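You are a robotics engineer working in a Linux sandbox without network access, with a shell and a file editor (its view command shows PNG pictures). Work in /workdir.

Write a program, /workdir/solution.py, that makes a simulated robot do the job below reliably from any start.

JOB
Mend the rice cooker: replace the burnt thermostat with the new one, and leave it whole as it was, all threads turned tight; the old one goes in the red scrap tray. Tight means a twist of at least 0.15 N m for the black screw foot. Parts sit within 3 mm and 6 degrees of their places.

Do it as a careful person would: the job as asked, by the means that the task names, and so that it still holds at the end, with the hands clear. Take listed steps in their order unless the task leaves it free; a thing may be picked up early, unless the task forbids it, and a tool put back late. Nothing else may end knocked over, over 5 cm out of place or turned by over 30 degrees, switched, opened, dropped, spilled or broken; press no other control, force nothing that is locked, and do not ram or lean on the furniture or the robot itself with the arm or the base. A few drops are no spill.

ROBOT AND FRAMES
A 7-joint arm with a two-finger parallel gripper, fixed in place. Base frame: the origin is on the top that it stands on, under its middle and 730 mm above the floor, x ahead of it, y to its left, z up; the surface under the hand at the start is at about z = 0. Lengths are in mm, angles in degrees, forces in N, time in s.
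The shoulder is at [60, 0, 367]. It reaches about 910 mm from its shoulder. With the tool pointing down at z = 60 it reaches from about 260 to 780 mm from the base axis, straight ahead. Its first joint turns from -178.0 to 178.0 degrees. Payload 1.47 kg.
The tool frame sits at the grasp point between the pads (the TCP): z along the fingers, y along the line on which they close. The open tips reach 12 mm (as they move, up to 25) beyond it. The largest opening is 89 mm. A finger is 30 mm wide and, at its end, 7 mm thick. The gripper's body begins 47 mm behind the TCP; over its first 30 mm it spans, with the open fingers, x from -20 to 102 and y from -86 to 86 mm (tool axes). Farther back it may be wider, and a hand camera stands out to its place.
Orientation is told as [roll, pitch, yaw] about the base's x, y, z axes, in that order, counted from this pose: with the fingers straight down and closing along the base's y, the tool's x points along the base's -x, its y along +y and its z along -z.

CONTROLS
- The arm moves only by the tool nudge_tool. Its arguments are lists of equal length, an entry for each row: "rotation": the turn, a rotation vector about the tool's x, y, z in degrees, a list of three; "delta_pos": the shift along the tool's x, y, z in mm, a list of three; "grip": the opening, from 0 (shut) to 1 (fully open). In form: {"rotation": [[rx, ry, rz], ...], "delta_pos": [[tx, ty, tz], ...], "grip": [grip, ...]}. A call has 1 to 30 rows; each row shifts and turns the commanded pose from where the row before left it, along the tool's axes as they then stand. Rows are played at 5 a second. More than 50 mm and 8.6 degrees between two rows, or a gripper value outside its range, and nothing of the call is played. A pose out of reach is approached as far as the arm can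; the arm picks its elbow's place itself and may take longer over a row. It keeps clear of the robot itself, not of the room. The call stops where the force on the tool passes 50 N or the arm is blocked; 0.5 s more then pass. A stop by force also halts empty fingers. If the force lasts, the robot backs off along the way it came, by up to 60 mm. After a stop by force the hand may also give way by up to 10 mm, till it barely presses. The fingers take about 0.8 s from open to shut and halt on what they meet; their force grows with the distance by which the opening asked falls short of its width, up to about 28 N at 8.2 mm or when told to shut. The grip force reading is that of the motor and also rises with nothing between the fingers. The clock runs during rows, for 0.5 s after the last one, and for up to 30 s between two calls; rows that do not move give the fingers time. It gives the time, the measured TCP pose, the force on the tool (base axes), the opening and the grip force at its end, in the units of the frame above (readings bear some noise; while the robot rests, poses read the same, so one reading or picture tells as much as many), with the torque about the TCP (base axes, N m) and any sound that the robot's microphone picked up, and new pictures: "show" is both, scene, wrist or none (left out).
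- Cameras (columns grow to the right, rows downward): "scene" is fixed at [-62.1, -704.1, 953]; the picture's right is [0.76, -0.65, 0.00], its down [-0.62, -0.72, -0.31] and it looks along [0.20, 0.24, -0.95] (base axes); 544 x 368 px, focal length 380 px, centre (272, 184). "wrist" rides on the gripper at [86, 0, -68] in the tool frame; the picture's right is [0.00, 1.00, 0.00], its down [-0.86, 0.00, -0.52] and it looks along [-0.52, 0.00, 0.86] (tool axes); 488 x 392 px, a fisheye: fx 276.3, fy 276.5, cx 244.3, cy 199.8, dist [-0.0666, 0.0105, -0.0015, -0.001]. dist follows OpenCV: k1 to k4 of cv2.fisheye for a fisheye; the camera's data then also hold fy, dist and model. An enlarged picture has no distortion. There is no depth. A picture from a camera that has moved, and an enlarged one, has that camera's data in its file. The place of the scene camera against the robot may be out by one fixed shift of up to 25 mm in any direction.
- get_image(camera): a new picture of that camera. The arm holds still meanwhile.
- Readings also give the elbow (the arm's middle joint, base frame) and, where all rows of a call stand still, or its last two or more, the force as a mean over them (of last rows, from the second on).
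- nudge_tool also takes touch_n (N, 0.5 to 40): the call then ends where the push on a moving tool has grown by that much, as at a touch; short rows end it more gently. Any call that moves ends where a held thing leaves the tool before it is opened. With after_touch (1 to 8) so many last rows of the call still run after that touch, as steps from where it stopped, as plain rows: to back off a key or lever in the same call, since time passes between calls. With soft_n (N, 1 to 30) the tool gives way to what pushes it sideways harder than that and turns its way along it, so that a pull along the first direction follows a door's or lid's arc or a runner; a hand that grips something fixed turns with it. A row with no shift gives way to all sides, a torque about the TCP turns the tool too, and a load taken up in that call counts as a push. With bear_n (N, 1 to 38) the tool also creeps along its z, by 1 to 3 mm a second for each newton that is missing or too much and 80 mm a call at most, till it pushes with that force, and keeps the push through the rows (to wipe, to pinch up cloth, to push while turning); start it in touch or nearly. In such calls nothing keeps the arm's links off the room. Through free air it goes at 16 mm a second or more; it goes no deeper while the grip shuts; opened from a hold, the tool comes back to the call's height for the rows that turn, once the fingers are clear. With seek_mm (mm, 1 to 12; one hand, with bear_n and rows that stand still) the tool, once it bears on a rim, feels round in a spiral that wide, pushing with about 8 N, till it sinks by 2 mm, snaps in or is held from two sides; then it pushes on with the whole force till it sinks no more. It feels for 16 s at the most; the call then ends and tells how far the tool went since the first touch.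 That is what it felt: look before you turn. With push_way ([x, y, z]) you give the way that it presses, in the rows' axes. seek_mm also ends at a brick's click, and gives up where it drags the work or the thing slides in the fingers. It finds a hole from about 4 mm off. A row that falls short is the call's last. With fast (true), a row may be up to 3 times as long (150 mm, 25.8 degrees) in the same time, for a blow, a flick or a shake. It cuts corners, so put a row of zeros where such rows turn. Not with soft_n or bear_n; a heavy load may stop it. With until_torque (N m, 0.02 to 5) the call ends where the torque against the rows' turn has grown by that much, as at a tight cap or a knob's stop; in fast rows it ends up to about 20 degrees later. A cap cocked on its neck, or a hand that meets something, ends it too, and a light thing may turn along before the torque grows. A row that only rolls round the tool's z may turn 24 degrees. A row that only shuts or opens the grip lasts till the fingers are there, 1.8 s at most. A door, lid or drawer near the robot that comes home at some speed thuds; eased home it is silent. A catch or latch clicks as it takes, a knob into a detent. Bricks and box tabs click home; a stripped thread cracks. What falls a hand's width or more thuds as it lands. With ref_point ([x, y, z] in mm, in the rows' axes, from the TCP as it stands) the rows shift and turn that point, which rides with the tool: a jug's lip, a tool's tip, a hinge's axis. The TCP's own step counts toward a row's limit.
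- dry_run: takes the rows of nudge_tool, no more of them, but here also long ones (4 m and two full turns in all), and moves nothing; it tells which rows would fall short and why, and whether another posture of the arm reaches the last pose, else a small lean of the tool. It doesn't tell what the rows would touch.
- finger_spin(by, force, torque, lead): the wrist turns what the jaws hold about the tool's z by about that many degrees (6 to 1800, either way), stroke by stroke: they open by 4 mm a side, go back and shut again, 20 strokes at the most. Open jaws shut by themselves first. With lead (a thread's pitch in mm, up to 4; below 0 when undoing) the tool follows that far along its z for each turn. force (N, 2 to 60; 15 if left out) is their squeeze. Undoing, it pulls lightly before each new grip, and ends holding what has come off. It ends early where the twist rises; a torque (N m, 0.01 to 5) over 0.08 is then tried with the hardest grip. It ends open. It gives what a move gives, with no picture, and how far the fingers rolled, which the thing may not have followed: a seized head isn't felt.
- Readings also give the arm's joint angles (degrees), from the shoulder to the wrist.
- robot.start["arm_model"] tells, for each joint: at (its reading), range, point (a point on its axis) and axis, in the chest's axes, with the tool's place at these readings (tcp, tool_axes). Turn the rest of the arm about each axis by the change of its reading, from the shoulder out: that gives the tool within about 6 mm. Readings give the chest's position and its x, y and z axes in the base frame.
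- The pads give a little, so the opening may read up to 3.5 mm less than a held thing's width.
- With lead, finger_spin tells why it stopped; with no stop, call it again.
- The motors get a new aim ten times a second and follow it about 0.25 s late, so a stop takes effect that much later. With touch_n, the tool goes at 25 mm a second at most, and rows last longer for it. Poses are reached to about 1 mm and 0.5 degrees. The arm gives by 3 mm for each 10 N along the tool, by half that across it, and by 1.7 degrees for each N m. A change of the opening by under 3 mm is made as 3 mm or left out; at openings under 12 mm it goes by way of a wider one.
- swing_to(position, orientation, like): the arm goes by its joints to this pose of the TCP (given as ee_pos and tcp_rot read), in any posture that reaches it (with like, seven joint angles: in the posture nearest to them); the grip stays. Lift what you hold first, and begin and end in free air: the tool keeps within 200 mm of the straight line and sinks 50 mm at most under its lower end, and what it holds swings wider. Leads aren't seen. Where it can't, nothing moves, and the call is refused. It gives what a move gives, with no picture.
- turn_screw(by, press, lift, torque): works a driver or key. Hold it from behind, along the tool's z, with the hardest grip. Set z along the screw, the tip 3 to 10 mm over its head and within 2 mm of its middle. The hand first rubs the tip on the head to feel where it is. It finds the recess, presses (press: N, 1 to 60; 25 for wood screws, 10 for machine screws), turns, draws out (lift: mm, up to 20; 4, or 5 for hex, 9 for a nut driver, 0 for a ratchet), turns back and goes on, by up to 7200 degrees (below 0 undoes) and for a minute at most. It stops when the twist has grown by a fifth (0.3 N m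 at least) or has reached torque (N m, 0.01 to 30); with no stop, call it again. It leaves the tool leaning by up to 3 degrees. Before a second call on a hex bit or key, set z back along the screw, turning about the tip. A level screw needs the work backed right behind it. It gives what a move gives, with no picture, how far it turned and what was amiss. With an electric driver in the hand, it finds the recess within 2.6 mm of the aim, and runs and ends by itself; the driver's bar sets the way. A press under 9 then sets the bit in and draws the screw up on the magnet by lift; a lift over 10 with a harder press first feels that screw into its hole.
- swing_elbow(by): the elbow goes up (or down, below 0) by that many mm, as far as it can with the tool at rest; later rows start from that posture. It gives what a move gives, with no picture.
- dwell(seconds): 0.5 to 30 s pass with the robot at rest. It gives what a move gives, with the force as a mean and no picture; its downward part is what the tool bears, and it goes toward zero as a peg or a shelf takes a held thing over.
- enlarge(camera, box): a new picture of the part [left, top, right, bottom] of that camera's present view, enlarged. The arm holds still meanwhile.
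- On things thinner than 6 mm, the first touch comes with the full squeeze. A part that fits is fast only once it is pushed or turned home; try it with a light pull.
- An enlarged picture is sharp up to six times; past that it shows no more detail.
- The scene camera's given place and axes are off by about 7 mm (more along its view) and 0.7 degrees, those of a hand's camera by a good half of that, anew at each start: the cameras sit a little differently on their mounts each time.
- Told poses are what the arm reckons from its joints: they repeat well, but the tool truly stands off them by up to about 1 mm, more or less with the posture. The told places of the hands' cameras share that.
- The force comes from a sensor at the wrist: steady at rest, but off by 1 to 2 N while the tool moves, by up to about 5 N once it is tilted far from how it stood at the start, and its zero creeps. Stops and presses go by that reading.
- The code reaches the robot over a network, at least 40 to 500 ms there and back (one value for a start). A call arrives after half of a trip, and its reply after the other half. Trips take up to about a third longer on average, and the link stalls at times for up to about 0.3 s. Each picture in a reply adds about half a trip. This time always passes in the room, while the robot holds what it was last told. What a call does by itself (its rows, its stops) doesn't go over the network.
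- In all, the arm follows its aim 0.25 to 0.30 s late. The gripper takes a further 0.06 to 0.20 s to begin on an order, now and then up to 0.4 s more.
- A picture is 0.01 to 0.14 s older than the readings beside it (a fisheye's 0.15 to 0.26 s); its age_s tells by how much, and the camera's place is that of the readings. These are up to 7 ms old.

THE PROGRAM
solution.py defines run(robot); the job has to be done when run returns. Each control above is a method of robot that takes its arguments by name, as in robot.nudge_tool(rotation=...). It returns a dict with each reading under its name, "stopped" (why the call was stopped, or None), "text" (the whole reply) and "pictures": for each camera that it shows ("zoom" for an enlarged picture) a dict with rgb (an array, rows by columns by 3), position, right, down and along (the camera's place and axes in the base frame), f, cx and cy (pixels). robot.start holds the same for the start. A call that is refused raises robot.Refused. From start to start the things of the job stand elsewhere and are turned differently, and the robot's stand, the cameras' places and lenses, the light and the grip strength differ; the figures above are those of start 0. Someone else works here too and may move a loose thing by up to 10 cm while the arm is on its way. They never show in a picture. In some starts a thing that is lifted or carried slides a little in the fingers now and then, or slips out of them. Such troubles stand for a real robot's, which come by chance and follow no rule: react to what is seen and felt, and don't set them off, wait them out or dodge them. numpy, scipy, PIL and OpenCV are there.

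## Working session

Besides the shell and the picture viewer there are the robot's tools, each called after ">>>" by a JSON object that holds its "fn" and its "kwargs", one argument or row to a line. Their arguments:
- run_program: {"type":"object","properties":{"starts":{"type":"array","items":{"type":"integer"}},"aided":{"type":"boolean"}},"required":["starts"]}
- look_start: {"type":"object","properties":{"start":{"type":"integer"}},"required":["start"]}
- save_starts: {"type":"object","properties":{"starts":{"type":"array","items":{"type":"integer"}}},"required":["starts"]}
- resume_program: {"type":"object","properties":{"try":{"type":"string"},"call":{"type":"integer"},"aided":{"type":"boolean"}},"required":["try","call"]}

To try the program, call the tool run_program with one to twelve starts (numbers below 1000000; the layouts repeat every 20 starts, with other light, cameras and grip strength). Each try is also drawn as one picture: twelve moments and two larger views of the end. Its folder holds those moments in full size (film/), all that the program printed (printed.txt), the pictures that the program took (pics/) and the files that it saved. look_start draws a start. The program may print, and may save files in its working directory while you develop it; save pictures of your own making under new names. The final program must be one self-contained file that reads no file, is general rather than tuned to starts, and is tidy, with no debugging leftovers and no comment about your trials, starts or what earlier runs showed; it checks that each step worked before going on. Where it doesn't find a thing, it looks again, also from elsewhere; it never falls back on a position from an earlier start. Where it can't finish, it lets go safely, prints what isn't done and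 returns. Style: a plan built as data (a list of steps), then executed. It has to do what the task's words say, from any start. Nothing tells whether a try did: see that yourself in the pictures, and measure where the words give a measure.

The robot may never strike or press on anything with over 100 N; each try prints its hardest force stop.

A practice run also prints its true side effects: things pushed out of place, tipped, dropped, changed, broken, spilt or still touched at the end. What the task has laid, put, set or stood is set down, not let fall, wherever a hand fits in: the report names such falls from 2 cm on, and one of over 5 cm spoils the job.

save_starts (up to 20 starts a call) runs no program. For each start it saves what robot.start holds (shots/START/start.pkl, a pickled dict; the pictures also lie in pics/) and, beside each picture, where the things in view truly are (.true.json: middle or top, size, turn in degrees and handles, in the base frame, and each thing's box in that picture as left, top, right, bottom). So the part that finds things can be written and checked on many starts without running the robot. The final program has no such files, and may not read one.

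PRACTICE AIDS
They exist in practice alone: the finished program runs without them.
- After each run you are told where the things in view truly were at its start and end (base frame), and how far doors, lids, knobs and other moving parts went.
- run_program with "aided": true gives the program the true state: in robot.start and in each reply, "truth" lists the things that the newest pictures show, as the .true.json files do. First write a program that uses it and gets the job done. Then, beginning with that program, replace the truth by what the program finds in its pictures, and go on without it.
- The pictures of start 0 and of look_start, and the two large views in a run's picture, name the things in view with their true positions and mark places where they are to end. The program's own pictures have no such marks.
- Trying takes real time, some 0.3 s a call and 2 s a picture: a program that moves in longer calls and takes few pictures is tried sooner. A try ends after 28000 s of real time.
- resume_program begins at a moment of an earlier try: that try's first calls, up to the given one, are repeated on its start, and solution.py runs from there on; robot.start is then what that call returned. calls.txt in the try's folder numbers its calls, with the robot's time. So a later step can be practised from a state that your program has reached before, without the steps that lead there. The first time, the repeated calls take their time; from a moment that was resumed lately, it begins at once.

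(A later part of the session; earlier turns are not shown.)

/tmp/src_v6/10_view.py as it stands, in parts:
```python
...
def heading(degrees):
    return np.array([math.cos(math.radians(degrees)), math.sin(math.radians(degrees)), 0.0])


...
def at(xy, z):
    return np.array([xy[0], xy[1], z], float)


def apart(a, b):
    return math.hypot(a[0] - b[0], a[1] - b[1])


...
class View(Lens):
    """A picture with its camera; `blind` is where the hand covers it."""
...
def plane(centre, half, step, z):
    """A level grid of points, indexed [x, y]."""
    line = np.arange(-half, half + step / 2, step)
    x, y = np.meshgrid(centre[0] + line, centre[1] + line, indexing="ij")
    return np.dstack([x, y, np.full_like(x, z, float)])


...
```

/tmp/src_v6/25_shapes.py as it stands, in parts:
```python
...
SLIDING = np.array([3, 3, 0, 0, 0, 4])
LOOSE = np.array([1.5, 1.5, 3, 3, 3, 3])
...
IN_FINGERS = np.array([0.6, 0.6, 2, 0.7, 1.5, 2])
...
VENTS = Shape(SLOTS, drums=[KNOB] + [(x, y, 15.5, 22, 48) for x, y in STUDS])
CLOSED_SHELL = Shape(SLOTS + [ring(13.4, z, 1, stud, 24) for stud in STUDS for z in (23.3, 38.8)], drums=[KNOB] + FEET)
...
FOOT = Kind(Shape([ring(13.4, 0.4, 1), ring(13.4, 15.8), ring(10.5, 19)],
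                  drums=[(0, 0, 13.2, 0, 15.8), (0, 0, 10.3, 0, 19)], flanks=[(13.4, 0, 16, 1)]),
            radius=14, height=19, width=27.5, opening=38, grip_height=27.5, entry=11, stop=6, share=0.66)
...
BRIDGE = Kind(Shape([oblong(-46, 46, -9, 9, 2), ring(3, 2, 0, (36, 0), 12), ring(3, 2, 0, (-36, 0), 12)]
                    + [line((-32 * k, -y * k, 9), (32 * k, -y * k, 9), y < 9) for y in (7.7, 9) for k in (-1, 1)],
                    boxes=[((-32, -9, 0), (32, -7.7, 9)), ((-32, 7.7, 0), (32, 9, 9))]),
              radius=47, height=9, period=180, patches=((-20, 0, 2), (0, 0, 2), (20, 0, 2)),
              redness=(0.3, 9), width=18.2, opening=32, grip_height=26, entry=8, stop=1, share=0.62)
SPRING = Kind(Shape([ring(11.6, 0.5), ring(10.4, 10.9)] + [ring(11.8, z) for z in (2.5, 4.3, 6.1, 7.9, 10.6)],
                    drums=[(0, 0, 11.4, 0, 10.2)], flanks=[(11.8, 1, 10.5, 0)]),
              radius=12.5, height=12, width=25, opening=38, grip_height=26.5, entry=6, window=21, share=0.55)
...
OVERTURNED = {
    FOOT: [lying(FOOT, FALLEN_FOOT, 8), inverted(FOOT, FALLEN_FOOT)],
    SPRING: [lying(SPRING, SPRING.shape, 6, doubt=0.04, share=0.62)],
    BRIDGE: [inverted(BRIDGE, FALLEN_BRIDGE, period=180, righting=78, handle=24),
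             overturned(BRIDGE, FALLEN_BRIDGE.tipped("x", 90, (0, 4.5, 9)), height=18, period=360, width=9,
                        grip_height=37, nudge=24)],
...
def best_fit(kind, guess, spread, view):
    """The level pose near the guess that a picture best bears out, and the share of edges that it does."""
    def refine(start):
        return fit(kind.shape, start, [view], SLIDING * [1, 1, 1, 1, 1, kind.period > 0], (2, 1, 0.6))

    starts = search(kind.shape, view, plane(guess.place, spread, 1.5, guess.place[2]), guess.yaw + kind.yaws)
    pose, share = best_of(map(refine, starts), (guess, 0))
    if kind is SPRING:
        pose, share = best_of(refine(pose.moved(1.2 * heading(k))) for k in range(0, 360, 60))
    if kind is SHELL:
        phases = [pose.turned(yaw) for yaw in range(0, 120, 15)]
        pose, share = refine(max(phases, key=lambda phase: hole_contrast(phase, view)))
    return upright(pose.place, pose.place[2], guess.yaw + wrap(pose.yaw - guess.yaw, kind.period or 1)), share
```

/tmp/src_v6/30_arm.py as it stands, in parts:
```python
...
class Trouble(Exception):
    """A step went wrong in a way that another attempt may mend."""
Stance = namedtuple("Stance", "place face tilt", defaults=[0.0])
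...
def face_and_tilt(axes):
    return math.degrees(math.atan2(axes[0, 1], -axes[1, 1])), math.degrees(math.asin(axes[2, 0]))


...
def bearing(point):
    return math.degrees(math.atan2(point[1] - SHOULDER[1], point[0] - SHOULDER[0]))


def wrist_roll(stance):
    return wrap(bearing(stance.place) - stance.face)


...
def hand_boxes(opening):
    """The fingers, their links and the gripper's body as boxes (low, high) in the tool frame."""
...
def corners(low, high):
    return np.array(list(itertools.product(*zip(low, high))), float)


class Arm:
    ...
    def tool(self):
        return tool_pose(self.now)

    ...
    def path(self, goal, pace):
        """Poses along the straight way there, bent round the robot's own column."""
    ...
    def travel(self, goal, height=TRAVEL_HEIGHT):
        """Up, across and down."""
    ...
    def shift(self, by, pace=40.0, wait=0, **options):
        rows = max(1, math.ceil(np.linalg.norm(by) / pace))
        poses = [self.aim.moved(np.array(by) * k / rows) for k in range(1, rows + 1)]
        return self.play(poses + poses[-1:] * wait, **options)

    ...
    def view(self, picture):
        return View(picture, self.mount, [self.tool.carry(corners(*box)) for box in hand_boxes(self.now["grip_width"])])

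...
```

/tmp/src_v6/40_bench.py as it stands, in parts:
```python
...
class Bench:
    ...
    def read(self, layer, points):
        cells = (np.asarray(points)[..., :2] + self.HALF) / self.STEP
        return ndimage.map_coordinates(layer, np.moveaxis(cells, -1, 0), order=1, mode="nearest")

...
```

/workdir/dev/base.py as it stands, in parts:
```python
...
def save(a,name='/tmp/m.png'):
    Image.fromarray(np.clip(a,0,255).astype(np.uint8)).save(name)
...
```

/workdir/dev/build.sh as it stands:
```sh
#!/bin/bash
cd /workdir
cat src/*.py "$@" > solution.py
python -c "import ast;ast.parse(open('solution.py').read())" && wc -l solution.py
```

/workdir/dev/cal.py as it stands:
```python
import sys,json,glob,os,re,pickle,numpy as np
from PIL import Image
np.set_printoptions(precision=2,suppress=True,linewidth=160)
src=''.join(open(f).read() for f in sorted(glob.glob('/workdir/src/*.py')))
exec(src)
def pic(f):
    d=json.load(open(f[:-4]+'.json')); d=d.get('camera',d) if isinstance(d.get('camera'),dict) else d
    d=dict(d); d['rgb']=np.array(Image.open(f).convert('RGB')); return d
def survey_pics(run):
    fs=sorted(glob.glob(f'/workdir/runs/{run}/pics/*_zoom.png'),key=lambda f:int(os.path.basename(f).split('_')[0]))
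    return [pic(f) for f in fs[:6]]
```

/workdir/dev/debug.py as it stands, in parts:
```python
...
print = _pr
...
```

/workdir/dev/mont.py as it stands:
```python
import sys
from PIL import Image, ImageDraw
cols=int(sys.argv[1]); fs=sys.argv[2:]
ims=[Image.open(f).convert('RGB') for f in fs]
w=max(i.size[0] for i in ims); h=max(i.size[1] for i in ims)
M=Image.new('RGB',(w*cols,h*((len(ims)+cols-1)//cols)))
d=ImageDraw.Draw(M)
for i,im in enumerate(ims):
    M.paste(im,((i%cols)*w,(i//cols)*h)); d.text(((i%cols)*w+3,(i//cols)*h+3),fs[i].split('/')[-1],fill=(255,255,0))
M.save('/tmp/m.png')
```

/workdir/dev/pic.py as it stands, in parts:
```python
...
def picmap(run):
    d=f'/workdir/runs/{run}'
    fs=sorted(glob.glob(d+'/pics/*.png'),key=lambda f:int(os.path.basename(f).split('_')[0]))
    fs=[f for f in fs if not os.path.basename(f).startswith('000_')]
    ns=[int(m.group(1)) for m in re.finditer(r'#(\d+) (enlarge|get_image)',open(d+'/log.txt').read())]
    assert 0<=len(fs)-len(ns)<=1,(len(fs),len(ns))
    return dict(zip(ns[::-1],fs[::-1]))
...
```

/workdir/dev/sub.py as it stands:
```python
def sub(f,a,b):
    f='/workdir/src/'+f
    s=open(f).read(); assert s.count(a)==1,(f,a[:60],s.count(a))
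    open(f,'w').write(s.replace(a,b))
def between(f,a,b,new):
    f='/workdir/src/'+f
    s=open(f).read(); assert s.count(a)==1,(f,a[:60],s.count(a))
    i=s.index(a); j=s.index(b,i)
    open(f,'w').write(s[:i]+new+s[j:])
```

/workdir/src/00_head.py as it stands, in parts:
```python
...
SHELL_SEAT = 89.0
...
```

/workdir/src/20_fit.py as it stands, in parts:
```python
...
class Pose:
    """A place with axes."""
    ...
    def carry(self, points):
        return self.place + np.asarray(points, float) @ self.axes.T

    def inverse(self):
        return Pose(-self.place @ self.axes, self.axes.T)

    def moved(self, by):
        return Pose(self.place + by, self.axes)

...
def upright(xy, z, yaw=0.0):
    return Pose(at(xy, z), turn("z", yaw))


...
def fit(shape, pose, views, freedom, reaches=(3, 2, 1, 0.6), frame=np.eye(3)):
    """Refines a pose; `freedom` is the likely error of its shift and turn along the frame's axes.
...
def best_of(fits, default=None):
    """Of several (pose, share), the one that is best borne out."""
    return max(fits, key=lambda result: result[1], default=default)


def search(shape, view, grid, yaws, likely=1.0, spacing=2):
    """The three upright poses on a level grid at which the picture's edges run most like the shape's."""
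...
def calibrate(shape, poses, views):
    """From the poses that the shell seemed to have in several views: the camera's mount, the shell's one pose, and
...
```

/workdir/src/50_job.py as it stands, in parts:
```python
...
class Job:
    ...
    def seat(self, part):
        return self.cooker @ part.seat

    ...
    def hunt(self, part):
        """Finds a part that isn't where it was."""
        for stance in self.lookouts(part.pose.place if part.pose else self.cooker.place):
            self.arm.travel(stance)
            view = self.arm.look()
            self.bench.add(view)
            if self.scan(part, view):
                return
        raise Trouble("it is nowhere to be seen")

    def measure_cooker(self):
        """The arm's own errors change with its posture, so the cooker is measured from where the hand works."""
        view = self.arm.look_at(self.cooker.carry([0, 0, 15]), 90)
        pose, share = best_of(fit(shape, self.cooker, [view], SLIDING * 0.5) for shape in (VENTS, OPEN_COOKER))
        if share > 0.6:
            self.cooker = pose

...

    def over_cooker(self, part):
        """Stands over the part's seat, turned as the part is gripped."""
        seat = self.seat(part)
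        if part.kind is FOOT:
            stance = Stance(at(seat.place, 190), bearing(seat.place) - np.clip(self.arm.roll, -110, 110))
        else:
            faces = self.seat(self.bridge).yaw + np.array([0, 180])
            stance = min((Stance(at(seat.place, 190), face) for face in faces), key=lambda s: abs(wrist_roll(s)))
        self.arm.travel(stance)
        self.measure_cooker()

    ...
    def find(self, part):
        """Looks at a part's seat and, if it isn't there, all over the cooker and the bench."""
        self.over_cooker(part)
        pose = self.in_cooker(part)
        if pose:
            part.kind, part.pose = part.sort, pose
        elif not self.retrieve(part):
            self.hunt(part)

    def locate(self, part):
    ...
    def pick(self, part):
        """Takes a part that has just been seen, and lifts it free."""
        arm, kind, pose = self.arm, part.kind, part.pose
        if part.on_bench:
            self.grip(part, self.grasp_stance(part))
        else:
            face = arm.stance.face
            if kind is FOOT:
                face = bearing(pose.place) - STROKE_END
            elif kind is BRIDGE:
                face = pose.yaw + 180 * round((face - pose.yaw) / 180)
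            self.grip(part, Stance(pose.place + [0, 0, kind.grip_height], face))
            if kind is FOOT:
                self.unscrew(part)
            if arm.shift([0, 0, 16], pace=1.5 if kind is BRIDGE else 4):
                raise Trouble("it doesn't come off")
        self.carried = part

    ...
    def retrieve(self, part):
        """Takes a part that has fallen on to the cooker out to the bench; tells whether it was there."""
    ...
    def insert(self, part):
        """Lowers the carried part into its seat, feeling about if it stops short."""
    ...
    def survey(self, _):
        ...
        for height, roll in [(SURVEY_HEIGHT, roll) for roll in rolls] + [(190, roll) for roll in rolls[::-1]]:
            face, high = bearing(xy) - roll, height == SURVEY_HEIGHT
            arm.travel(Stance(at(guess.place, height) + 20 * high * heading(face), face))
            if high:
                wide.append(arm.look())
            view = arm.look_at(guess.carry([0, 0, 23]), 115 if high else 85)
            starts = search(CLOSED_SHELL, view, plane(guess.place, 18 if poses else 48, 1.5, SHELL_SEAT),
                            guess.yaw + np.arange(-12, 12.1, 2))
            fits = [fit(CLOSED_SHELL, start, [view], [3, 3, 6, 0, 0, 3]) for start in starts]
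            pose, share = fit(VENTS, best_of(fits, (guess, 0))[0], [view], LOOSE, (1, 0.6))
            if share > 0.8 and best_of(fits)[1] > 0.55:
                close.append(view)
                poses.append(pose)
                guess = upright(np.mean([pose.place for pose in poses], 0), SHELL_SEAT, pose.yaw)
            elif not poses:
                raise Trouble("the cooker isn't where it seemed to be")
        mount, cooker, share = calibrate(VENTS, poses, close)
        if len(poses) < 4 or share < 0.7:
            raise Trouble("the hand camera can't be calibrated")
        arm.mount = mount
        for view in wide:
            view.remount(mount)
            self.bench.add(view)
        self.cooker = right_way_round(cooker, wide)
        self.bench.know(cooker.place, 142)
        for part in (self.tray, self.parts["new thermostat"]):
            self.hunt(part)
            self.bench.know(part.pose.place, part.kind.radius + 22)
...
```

```bash
cd /workdir && cd runs/033_start223/pics && python /workdir/dev/mont.py 5 {392,396,408,415,426,428,432,433,434,450,451,455,466,467,475}_*.png && python -c "
from PIL import Image
im=Image.open('/tmp/m.png'); im.thumbnail((1500,1500)); im.save('/tmp/m.png')"; sed -n 345,384p ../calls.txt | tr '\n' ';'
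```

```text
345 541.0 s enlarge;346 542.6 s nudge_tool;347 544.9 s nudge_tool;348 546.5 s nudge_tool;349 546.8 s enlarge;350 549.1 s nudge_tool;351 553.4 s nudge_tool;352 555.3 s nudge_tool;353 556.9 s nudge_tool;354 558.6 s nudge_tool;355 560.6 s nudge_tool;356 561.9 s nudge_tool;357 563.4 s nudge_tool;358 568.8 s nudge_tool;359 570.5 s nudge_tool;360 570.6 s enlarge;361 571.8 s nudge_tool;362 573.5 s nudge_tool;363 575.9 s nudge_tool;364 578.2 s nudge_tool;365 580.6 s nudge_tool;366 583.0 s nudge_tool;367 583.2 s enlarge;368 584.4 s nudge_tool;369 586.4 s nudge_tool;370 588.9 s nudge_tool;371 590.0 s nudge_tool;372 591.2 s nudge_tool;373 592.0 s nudge_tool;374 593.1 s nudge_tool;375 594.5 s nudge_tool;376 595.4 s nudge_tool;377 598.6 s nudge_tool;378 598.8 s enlarge;379 599.0 s enlarge;380 600.2 s nudge_tool;381 603.4 s nudge_tool;382 605.1 s nudge_tool;383 605.3 s enlarge;384 605.7 s get_image;
```

View /tmp/m.png

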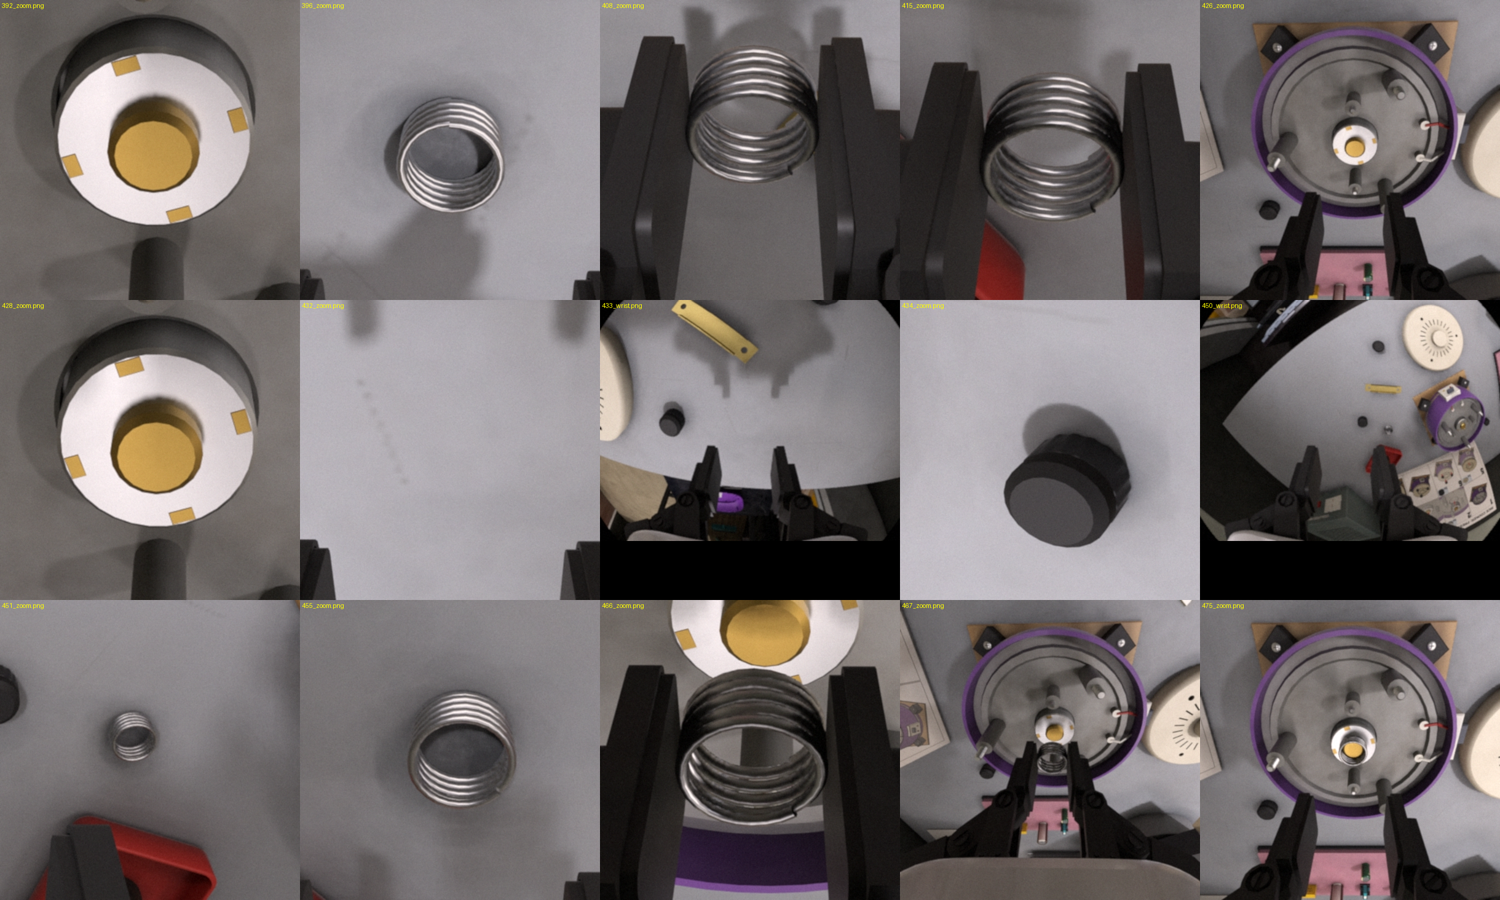

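```bash
cd /workdir && cat > /tmp/t5.py <<'E'
exec(open('/workdir/dev/cal.py').read())
R={r[0][-3:]:r for r in pickle.load(open('/tmp/surveys.pkl','rb'))}
run,poses,close=R['223']
views=[View(p) for p in close]
m,c,s=calibrate(VENTS,[fit(VENTS,Pose(*p),[v],LOOSE,(1,.6))[0] for p,v in zip(poses,views)],views); print(m,s)
CAM=Pose((86,0,-68),np.array([[0,1,0],[-0.8555,0,-0.5177],[-0.5177,0,0.8555]]).T)
for n in (396,408,415,466):
    p=pic(f'/workdir/runs/{run}/pics/{n}_zoom.png')
    L=View(p,m); tool=Pose(L.told_place,L.told_axes)@CAM.inverse()
    print(n,'tool',tool.place,np.round(face_and_tilt(tool.axes),1))
    if n==396: continue
    v=View(p,m,[tool.carry(corners(*b)) for b in hand_boxes(23.5)])
    guess=upright(tool.carry([0,0,26.5]),tool.carry([0,0,26.5])[2])
    for slide in np.arange(0,13,2.5):
        pose,share=fit(SPRING.shape,guess.moved([0,0,-slide]),[v],IN_FINGERS*[1,1,1,1,1,0],(2,1,.6),tool.axes)
        print('   ',slide,(tool.inverse()@pose).place,round(pose.lean,1),round(share,2))
E
python /tmp/t5.py
```

```text
[ 3.51 -2.97  1.3  -0.41 -0.39  0.  ] 0.34522138689282067
396 tool [ 441.87 -425.78   87.4 ] [-90.2   0.1]
408 tool [ 467.15 -415.94   62.21] [-135.3    0.1]
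    0.0 [-0.18 -0.31 26.29] 0.6 0.86
    2.5 [-0.26 -0.26 29.59] 0.7 0.68
    5.0 [-0.09 -0.06 31.51] 0.6 0.57
    7.5 [-0.02  0.04 33.65] 0.6 0.5
    10.0 [-0.16 -0.37 36.11] 0.2 0.41
    12.5 [ 0.01 -0.13 37.32] 0.8 0.32
415 tool [ 591.62 -286.19   70.71] [-129.4    0.3]
    0.0 [-0.25 -0.16 26.28] 0.2 0.82
    2.5 [-0.37  0.11 29.41] 1.7 0.64
    5.0 [-0.09  0.05 31.57] 1.2 0.54
    7.5 [-0.11  0.06 33.88] 0.2 0.45
    10.0 [-0.11 -0.5  36.07] 0.2 0.41
    12.5 [-0.19 -0.11 37.3 ] 0.4 0.28
466 tool [ 492.35 -113.71  141.44] [-46.1  -0. ]
    0.0 [ 0.22 -0.39 26.36] 1.0 0.79
    2.5 [-0.14  0.09 29.76] 1.2 0.8
    5.0 [-0.04  0.25 30.86] 0.9 0.7
    7.5 [-0.15  0.19 33.84] 0.3 0.6
    10.0 [-0.19  0.   36.76] 2.3 0.48
    12.5 [-0.1  -0.26 38.  ] 0.4 0.45
```

```bash
cd /workdir && cat > /tmp/t6.py <<'E'
exec(open('/tmp/t5.py').read().split('for n in')[0])
for n,xy in ((396,None),(455,None)):
    p=pic(f'/workdir/runs/{run}/pics/{n}_zoom.png')
    L=View(p,m); tool=Pose(L.told_place,L.told_axes)@CAM.inverse()
    v=View(p,m,[tool.carry(corners(*b)) for b in hand_boxes(38)])
    for yaw in (0,45,-45,90):
      for d in ((0,0),(.7,.4)):
        print(n,yaw,[(q.place,round(q.yaw),round(s,2)) for q,s in (best_fit(k,upright(tool.place[:2]+d,0,yaw),15,v) for k in [SPRING]+OVERTURNED[SPRING])])
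E
python /tmp/t6.py; grep -h "alts spring" runs/0[23]*/log.txt | awk '{print $3,$5}' | sort | uniq -c | awk '{printf "%s/%s ",$2,$3}'
```

```text
[ 3.51 -2.97  1.3  -0.41 -0.39  0.  ] 0.34522138689282067
396 0 [(array([ 444.66, -431.42,    0.  ]), 0, 0.61), (array([ 443.63, -425.96,    0.  ]), -102, 0.67)]
396 0 [(array([ 443.74, -426.57,    0.  ]), 0, 0.87), (array([ 445.65, -428.28,    0.  ]), 52, 0.7)]
396 45 [(array([ 444.11, -424.25,    0.  ]), 45, 0.83), (array([ 443.64, -426.14,    0.  ]), 77, 0.7)]
396 45 [(array([ 443.74, -426.57,    0.  ]), 45, 0.87), (array([ 445.49, -427.11,    0.  ]), -108, 0.67)]
396 -45 [(array([ 444.11, -424.25,    0.  ]), -45, 0.83), (array([ 445.77, -428.41,    0.  ]), 60, 0.7)]
396 -45 [(array([ 443.74, -425.41,    0.  ]), -45, 0.87), (array([ 445.42, -426.89,    0.  ]), -105, 0.67)]
396 90 [(array([ 443.11, -425.18,    0.  ]), 90, 0.87), (array([ 444.69, -426.04,    0.  ]), -94, 0.64)]
396 90 [(array([ 443.74, -426.57,    0.  ]), 90, 0.87), (array([ 445.55, -428.32,    0.  ]), 50, 0.72)]
455 0 [(array([ 597.03, -284.14,    0.  ]), 0, 0.72), (array([ 595.18, -286.27,    0.  ]), -132, 0.57)]
455 0 [(array([ 596.8 , -283.24,    0.  ]), 0, 0.71), (array([ 594.53, -285.82,    0.  ]), -143, 0.63)]
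455 45 [(array([ 592.65, -287.53,    0.  ]), 45, 0.74), (array([ 594.97, -286.41,    0.  ]), -130, 0.59)]
455 45 [(array([ 593.23, -286.95,    0.  ]), 45, 0.75), (array([ 594.2 , -285.78,    0.  ]), -129, 0.6)]
455 -45 [(array([ 592.65, -287.53,    0.  ]), -45, 0.74), (array([ 593.75, -287.95,    0.  ]), 26, 0.57)]
455 -45 [(array([ 596.8 , -283.24,    0.  ]), -45, 0.71), (array([ 594.4 , -286.05,    0.  ]), -127, 0.57)]
455 90 [(array([ 597.03, -284.14,    0.  ]), 90, 0.72), (array([ 595.2 , -286.33,    0.  ]), -134, 0.58)]
455 90 [(array([ 596.8 , -283.24,    0.  ]), 90, 0.71), (array([ 595.76, -285.65,    0.  ]), 23, 0.56)]
0.16/0.25 0.18/0.23 0.21/0.27 0.21/0.43 0.22/0.28 0.23/0.40 0.24/0.35 0.24/0.36 0.25/0.42 0.25/0.43 0.26/0.36 0.26/0.39 0.27/0.26 0.27/0.27 0.27/0.29 0.27/0.31 0.27/0.32 0.27/0.33 0.27/0.35 0.27/0.40 0.28/0.23 0.28/0.25 0.28/0.33 0.28/0.35 0.28/0.36 0.28/0.40 0.28/0.43 0.29/0.28 0.29/0.29 0.29/0.31 0.29/0.32 0.29/0.33 0.29/0.34 0.29/0.36 0.29/0.38 0.29/0.41 0.30/0.28 0.30/0.29 0.30/0.31 0.30/0.32 0.30/0.33 0.30/0.35 0.30/0.37 0.30/0.42 0.31/0.26 0.31/0.27 0.31/0.28 0.31/0.31 0.31/0.32 0.31/0.33 0.31/0.34 0.31/0.37 0.31/0.38 0.31/0.39 0.32/0.27 0.32/0.33 0.32/0.34 0.32/0.35 0.32/0.36 0.32/0.37 0.32/0.39 0.32/0.41 0.32/0.43 0.32/0.53 0.33/0.25 0.33/0.28 0.33/0.29 0.33/0.30 0.33/0.31 0.33/0.32 0.33/0.33 0.33/0.34 0.33/0.35 0.33/0.36 0.33/0.41 0.33/0.42 0.34/0.28 0.34/0.30 0.34/0.32 0.34/0.34 0.34/0.35 0.34/0.37 0.34/0.41 0.34/0.47 0.35/0.29 0.35/0.31 0.35/0.32 0.35/0.33 0.35/0.34 0.35/0.35 0.35/0.39 0.35/0.40 0.35/0.44 0.36/0.26 0.36/0.29 0.36/0.30 0.36/0.31 0.36/0.32 0.36/0.33 0.36/0.34 0.36/0.35 0.36/0.36 0.36/0.37 0.36/0.40 0.36/0.41 0.36/0.42 0.36/0.43 0.36/0.45 0.36/0.46 0.37/0.30 0.37/0.31 0.37/0.34 0.37/0.37 0.37/0.38 0.37/0.39 0.37/0.40 0.37/0.42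 0.37/0.44 0.37/0.46 0.37/0.48 0.38/0.35 0.38/0.45 0.38/0.57 0.39/0.26 0.39/0.27 0.39/0.29 0.39/0.35 0.39/0.39 0.39/0.46 0.40/0.23 0.40/0.29 0.40/0.34 0.40/0.35 0.40/0.40 0.41/0.35 0.42/0.25 0.42/0.26 0.42/0.29 0.42/0.34 0.42/0.35 0.42/0.39 0.42/0.40 0.42/0.50 0.42/0.51 0.43/0.37 0.43/0.38 0.43/0.49 0.43/0.52 0.44/0.39 0.44/0.41 0.44/0.42 0.44/0.47 0.54/0.48 0.56/0.48 0.61/0.82 0.67/0.69 0.72/0.67 0.77/0.60 0.80/0.64 0.82/0.67 0.83/0.69 0.83/0.70 0.84/0.60 0.84/0.70 0.85/0.59 0.85/0.65 0.85/0.73 0.86/0.62 0.87/0.65 0.87/0.66 0.88/0.65 0.88/0.66 0.89/0.63 0.89/0.70 0.90/0.65 0.90/0.70 0.91/0.60 0.91/0.64 0.91/0.66 0.91/0.70 0.92/0.74 0.93/0.71 
```

```bash
cd /workdir && cat > /tmp/t7.py <<'E'
exec(open('/workdir/dev/cal.py').read())
sys.path.insert(0,'/workdir/dev'); from pic import picmap
from multiprocessing import Pool
CAM=Pose((86,0,-68),np.array([[0,1,0],[-0.8555,0,-0.5177],[-0.5177,0,0.8555]]).T)
cases=[]
for f in sorted(glob.glob('/workdir/runs/0[23][2-6]_*/fits.pkl')):
    run=f.split('/')[-2]
    if run[:3] not in ('024','026','032'): continue
    try: pm=picmap(run)
    except Exception: continue
    for r in pickle.load(open(f,'rb')):
        if r['who']=='sight' and r['kind']=='spring' and r['ok']: cases.append((pm[r['n']],r['mount'],r['place'],r['width']))
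m=np.array([3.51,-2.97,1.3,-.41,-.39,0])
cases+=[('/workdir/runs/033_start223/pics/396_zoom.png',m,np.array([443.5,-426,0]),38),('/workdir/runs/033_start223/pics/455_zoom.png',m,np.array([595,-285.7,0]),38)]
def new_fit(kind,guess,spread,view):
    def refine(start): return fit(kind.shape, start, [view], SLIDING * [1, 1, 1, 1, 1, 0], (2, 1, 0.6))
    starts = search(kind.shape, view, plane(guess.place, spread, 1.5, guess.place[2]), guess.yaw + kind.yaws)
    pose, share = best_of(map(refine, starts), (guess, 0))
    toward = at(view.place - pose.place, 0) / apart(view.place, pose.place)
    return best_of(refine(pose.moved(k * toward)) for k in np.linspace(-6, 6, 17))
def one(c):
    f,m,pl,w=c; p=pic(f); L=View(p,m); tool=Pose(L.told_place,L.told_axes)@CAM.inverse()
    v=View(p,m,[tool.carry(corners(*b)) for b in hand_boxes(w)])
    rng=np.random.default_rng(0); out=[]
    for k in range(6):
        g=upright(pl[:2]+rng.uniform(-2,2,2),0,rng.uniform(0,360))
        out.append([(*q.place[:2],s) for q,s in (best_fit(SPRING,g,15,v),new_fit(SPRING,g,15,v),best_fit(OVERTURNED[SPRING][0],g,15,v))])
    return f,np.array(out)
with Pool(8) as pool:
    for f,o in pool.map(one,cases):
        print(f.split('/')[3][-3:],'old %.2f-%.2f spread %.1f'%(o[:,0,2].min(),o[:,0,2].max(),np.ptp(o[:,0,:2],axis=0).max()),'new %.2f-%.2f spread %.1f'%(o[:,1,2].min(),o[:,1,2].max(),np.ptp(o[:,1,:2],axis=0).max()),'lying %.2f'%o[:,2,2].max())
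E
time python /tmp/t7.py
```

```text
124 old 0.61-0.67 spread 7.0 new 0.78-0.83 spread 0.7 lying 0.65
125 old 0.75-0.89 spread 2.5 new 0.84-0.89 spread 1.6 lying 0.74
127 old 0.87-0.90 spread 0.4 new 0.89-0.93 spread 0.6 lying 0.72
128 old 0.81-0.87 spread 1.1 new 0.86-0.89 spread 0.9 lying 0.69
129 old 0.73-0.85 spread 3.4 new 0.83-0.85 spread 0.8 lying 0.71
130 old 0.77-0.90 spread 3.0 new 0.83-0.92 spread 2.4 lying 0.80
131 old 0.85-0.88 spread 1.1 new 0.88-0.90 spread 1.4 lying 0.79
133 old 0.76-0.92 spread 2.5 new 0.89-0.93 spread 0.4 lying 0.73
137 old 0.87-0.94 spread 1.7 new 0.86-0.91 spread 1.6 lying 0.76
138 old 0.70-0.86 spread 3.0 new 0.84-0.87 spread 0.9 lying 0.69
142 old 0.82-0.93 spread 1.7 new 0.91-0.94 spread 0.2 lying 0.71
141 old 0.56-0.59 spread 3.2 new 0.55-0.60 spread 3.2 lying 0.49
143 old 0.85-0.88 spread 1.4 new 0.86-0.91 spread 0.3 lying 0.70
200 old 0.86-0.89 spread 1.1 new 0.83-0.91 spread 1.5 lying 0.74
201 old 0.86-0.90 spread 1.2 new 0.85-0.91 spread 1.3 lying 0.80
202 old 0.85-0.89 spread 1.4 new 0.90-0.94 spread 0.3 lying 0.73
203 old 0.82-0.93 spread 1.4 new 0.92-0.93 spread 0.9 lying 0.81
204 old 0.75-0.88 spread 2.5 new 0.87-0.89 spread 0.3 lying 0.68
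205 old 0.76-0.90 spread 2.0 new 0.87-0.91 spread 0.7 lying 0.64
206 old 0.86-0.94 spread 1.6 new 0.88-0.92 spread 0.9 lying 0.75
207 old 0.83-0.91 spread 1.5 new 0.90-0.92 spread 0.2 lying 0.76
208 old 0.73-0.85 spread 1.7 new 0.92-0.94 spread 0.8 lying 0.74
209 old 0.89-0.91 spread 0.6 new 0.86-0.91 spread 1.7 lying 0.71
210 old 0.86-0.90 spread 1.4 new 0.88-0.91 spread 0.4 lying 0.67
211 old 0.68-0.85 spread 6.8 new 0.85-0.89 spread 1.3 lying 0.66
223 old 0.81-0.91 spread 2.0 new 0.88-0.92 spread 1.2 lying 0.74
223 old 0.69-0.85 spread 5.3 new 0.75-0.88 spread 1.2 lying 0.62
real	0m35.867s
user	1m7.351s
sys	0m2.752s
```

```bash
cd /workdir && python - <<'E'
exec(open('/workdir/dev/sub.py').read())
sub('25_shapes.py','''    if kind is SPRING:
        pose, share = best_of(refine(pose.moved(1.2 * heading(k))) for k in range(0, 360, 60))
''','''    if kind is SPRING:      # along the line of sight, one coil passes for the next
        sight_line = at(view.place - pose.place, 0) / max(1.0, apart(view.place, pose.place))
        pose, share = best_of(refine(pose.moved(k * sight_line)) for k in np.linspace(-6, 6, 17))
''')
between('50_job.py','            fits = [fit(CLOSED_SHELL, start','        arm.mount = mount','''            pose, share = best_of((fit(CLOSED_SHELL, start, [view], [3, 3, 6, 0, 0, 3]) for start in starts), (None, 0))
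            if share > 0.55:
                close.append(view)
                poses.append(fit(VENTS, pose, [view], LOOSE, (1, 0.6))[0])
                guess = upright(np.mean([pose.place for pose in poses], 0), SHELL_SEAT, pose.yaw)
            elif not poses:
                raise Trouble("the cooker isn't where it seemed to be")
        mount, cooker, discord = calibrate(VENTS, poses, close)
        if len(poses) < 4 or discord > 2:
            raise Trouble("the hand camera can't be calibrated")
''')
between('50_job.py','    def over_cooker(self, part):','        self.arm.travel(stance)\n        self.measure_cooker()','''    def over_cooker(self, part):
        """Stands over the part's seat, turned as the part is gripped; each new attempt looks from elsewhere."""
        place = at(self.seat(part).place, 190) + 25 * bool(self.attempt) * heading(100 * self.attempt)
        if part.kind is FOOT:
            stance = Stance(place, bearing(place) - np.clip(self.arm.roll, -110, 110))
        else:
            faces = self.seat(self.bridge).yaw + np.array([0, 180])
            stance = min((Stance(place, face) for face in faces), key=lambda s: abs(wrist_roll(s)))
''')
sub('50_job.py','''            part.kind, part.pose = part.sort, pose
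        elif not self.retrieve(part):''','''            part.kind, part.pose = part.sort, pose
        elif part.pose is None and (part.sort is FOOT or self.attempt < 3):
            raise Trouble("it hasn't been touched, but can't be made out in its seat")
        elif not self.retrieve(part):''')
sub('50_job.py','''            if arm.shift([0, 0, 16], pace=1.5 if kind is BRIDGE else 4):
                raise''','''            ended = arm.shift([0, 0, 16], pace=1.5) if kind is BRIDGE else arm.shift([0, 0, 16], pace=4, touch_n=38)
            if ended or arm.push < -15:
                raise''')
E
awk 'length>120{print FILENAME": "FNR}' src/*.py; grep -n "mount" src/*.py | cut -c1-150; python - <<'E'
import re,glob,numpy as np
# the pull at the end of each first lift, in earlier logs
out={}
for f in sorted(glob.glob('/workdir/runs/0[23][2-6]_*/log.txt')):
    L=open(f).read().splitlines()
    step=None
    for i,l in enumerate(L):
        if l.startswith(' > take_off') or l.startswith(' > scrap'): step=l.split("'")[1].split()[0]; first=True
        if step and (l.startswith(' > park') ) and first:
            first=False
            m=re.search(r' F\[(.*?)\]',L[i-1])
            if m: out.setdefault(step,[]).append(float(m.group(1).split()[2]))
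for k,v in out.items(): print(k,len(v),min(v),max(v))
E
```

```text
src/10_view.py:41:    def __init__(self, data, size, mount=None):
src/10_view.py:48:        self.remount(np.zeros(6) if mount is None else mount)
src/10_view.py:50:    def remount(self, mount):
src/10_view.py:52:        self.place = self.told_place + self.told_axes @ mount[:3]
src/10_view.py:53:        self.axes = self.told_axes @ Rotation.from_rotvec(mount[3:], degrees=True).as_matrix()
src/10_view.py:78:    def __init__(self, picture, mount=None, hand=()):
src/10_view.py:80:        super().__init__(picture, self.rgb.shape[1::-1], mount)
src/20_fit.py:190:    """From the poses that the shell seemed to have in several views: the camera's mount, the shell's one pose, and
src/20_fit.py:200:        mount, pose = unpack(x)
src/20_fit.py:202:            view.remount(mount)
src/30_arm.py:84:        self.mount = np.zeros(6)
src/30_arm.py:246:        return Lens({**data, **moved, "position": since.carry(data["position"])}, data["rgb"].shape[1::-1], self.mount)
src/30_arm.py:249:        return View(picture, self.mount, [self.tool.carry(corners(*box)) for box in hand_boxes(self.now["grip_width"])])
src/50_job.py:581:        mount, cooker, discord = calibrate(VENTS, poses, close)
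src/50_job.py:584:        arm.mount = mount
src/50_job.py:586:            view.remount(mount)
spring 28 -0.8 0.7
foot 110 -1.0 0.4
shell 35 -1.7 0.7
bridge 32 -1.2 0.4
burnt 5 -0.1 2.3
```

```bash
cd /workdir && dev/build.sh dev/debug.py
```

```text
1835 solution.py
```

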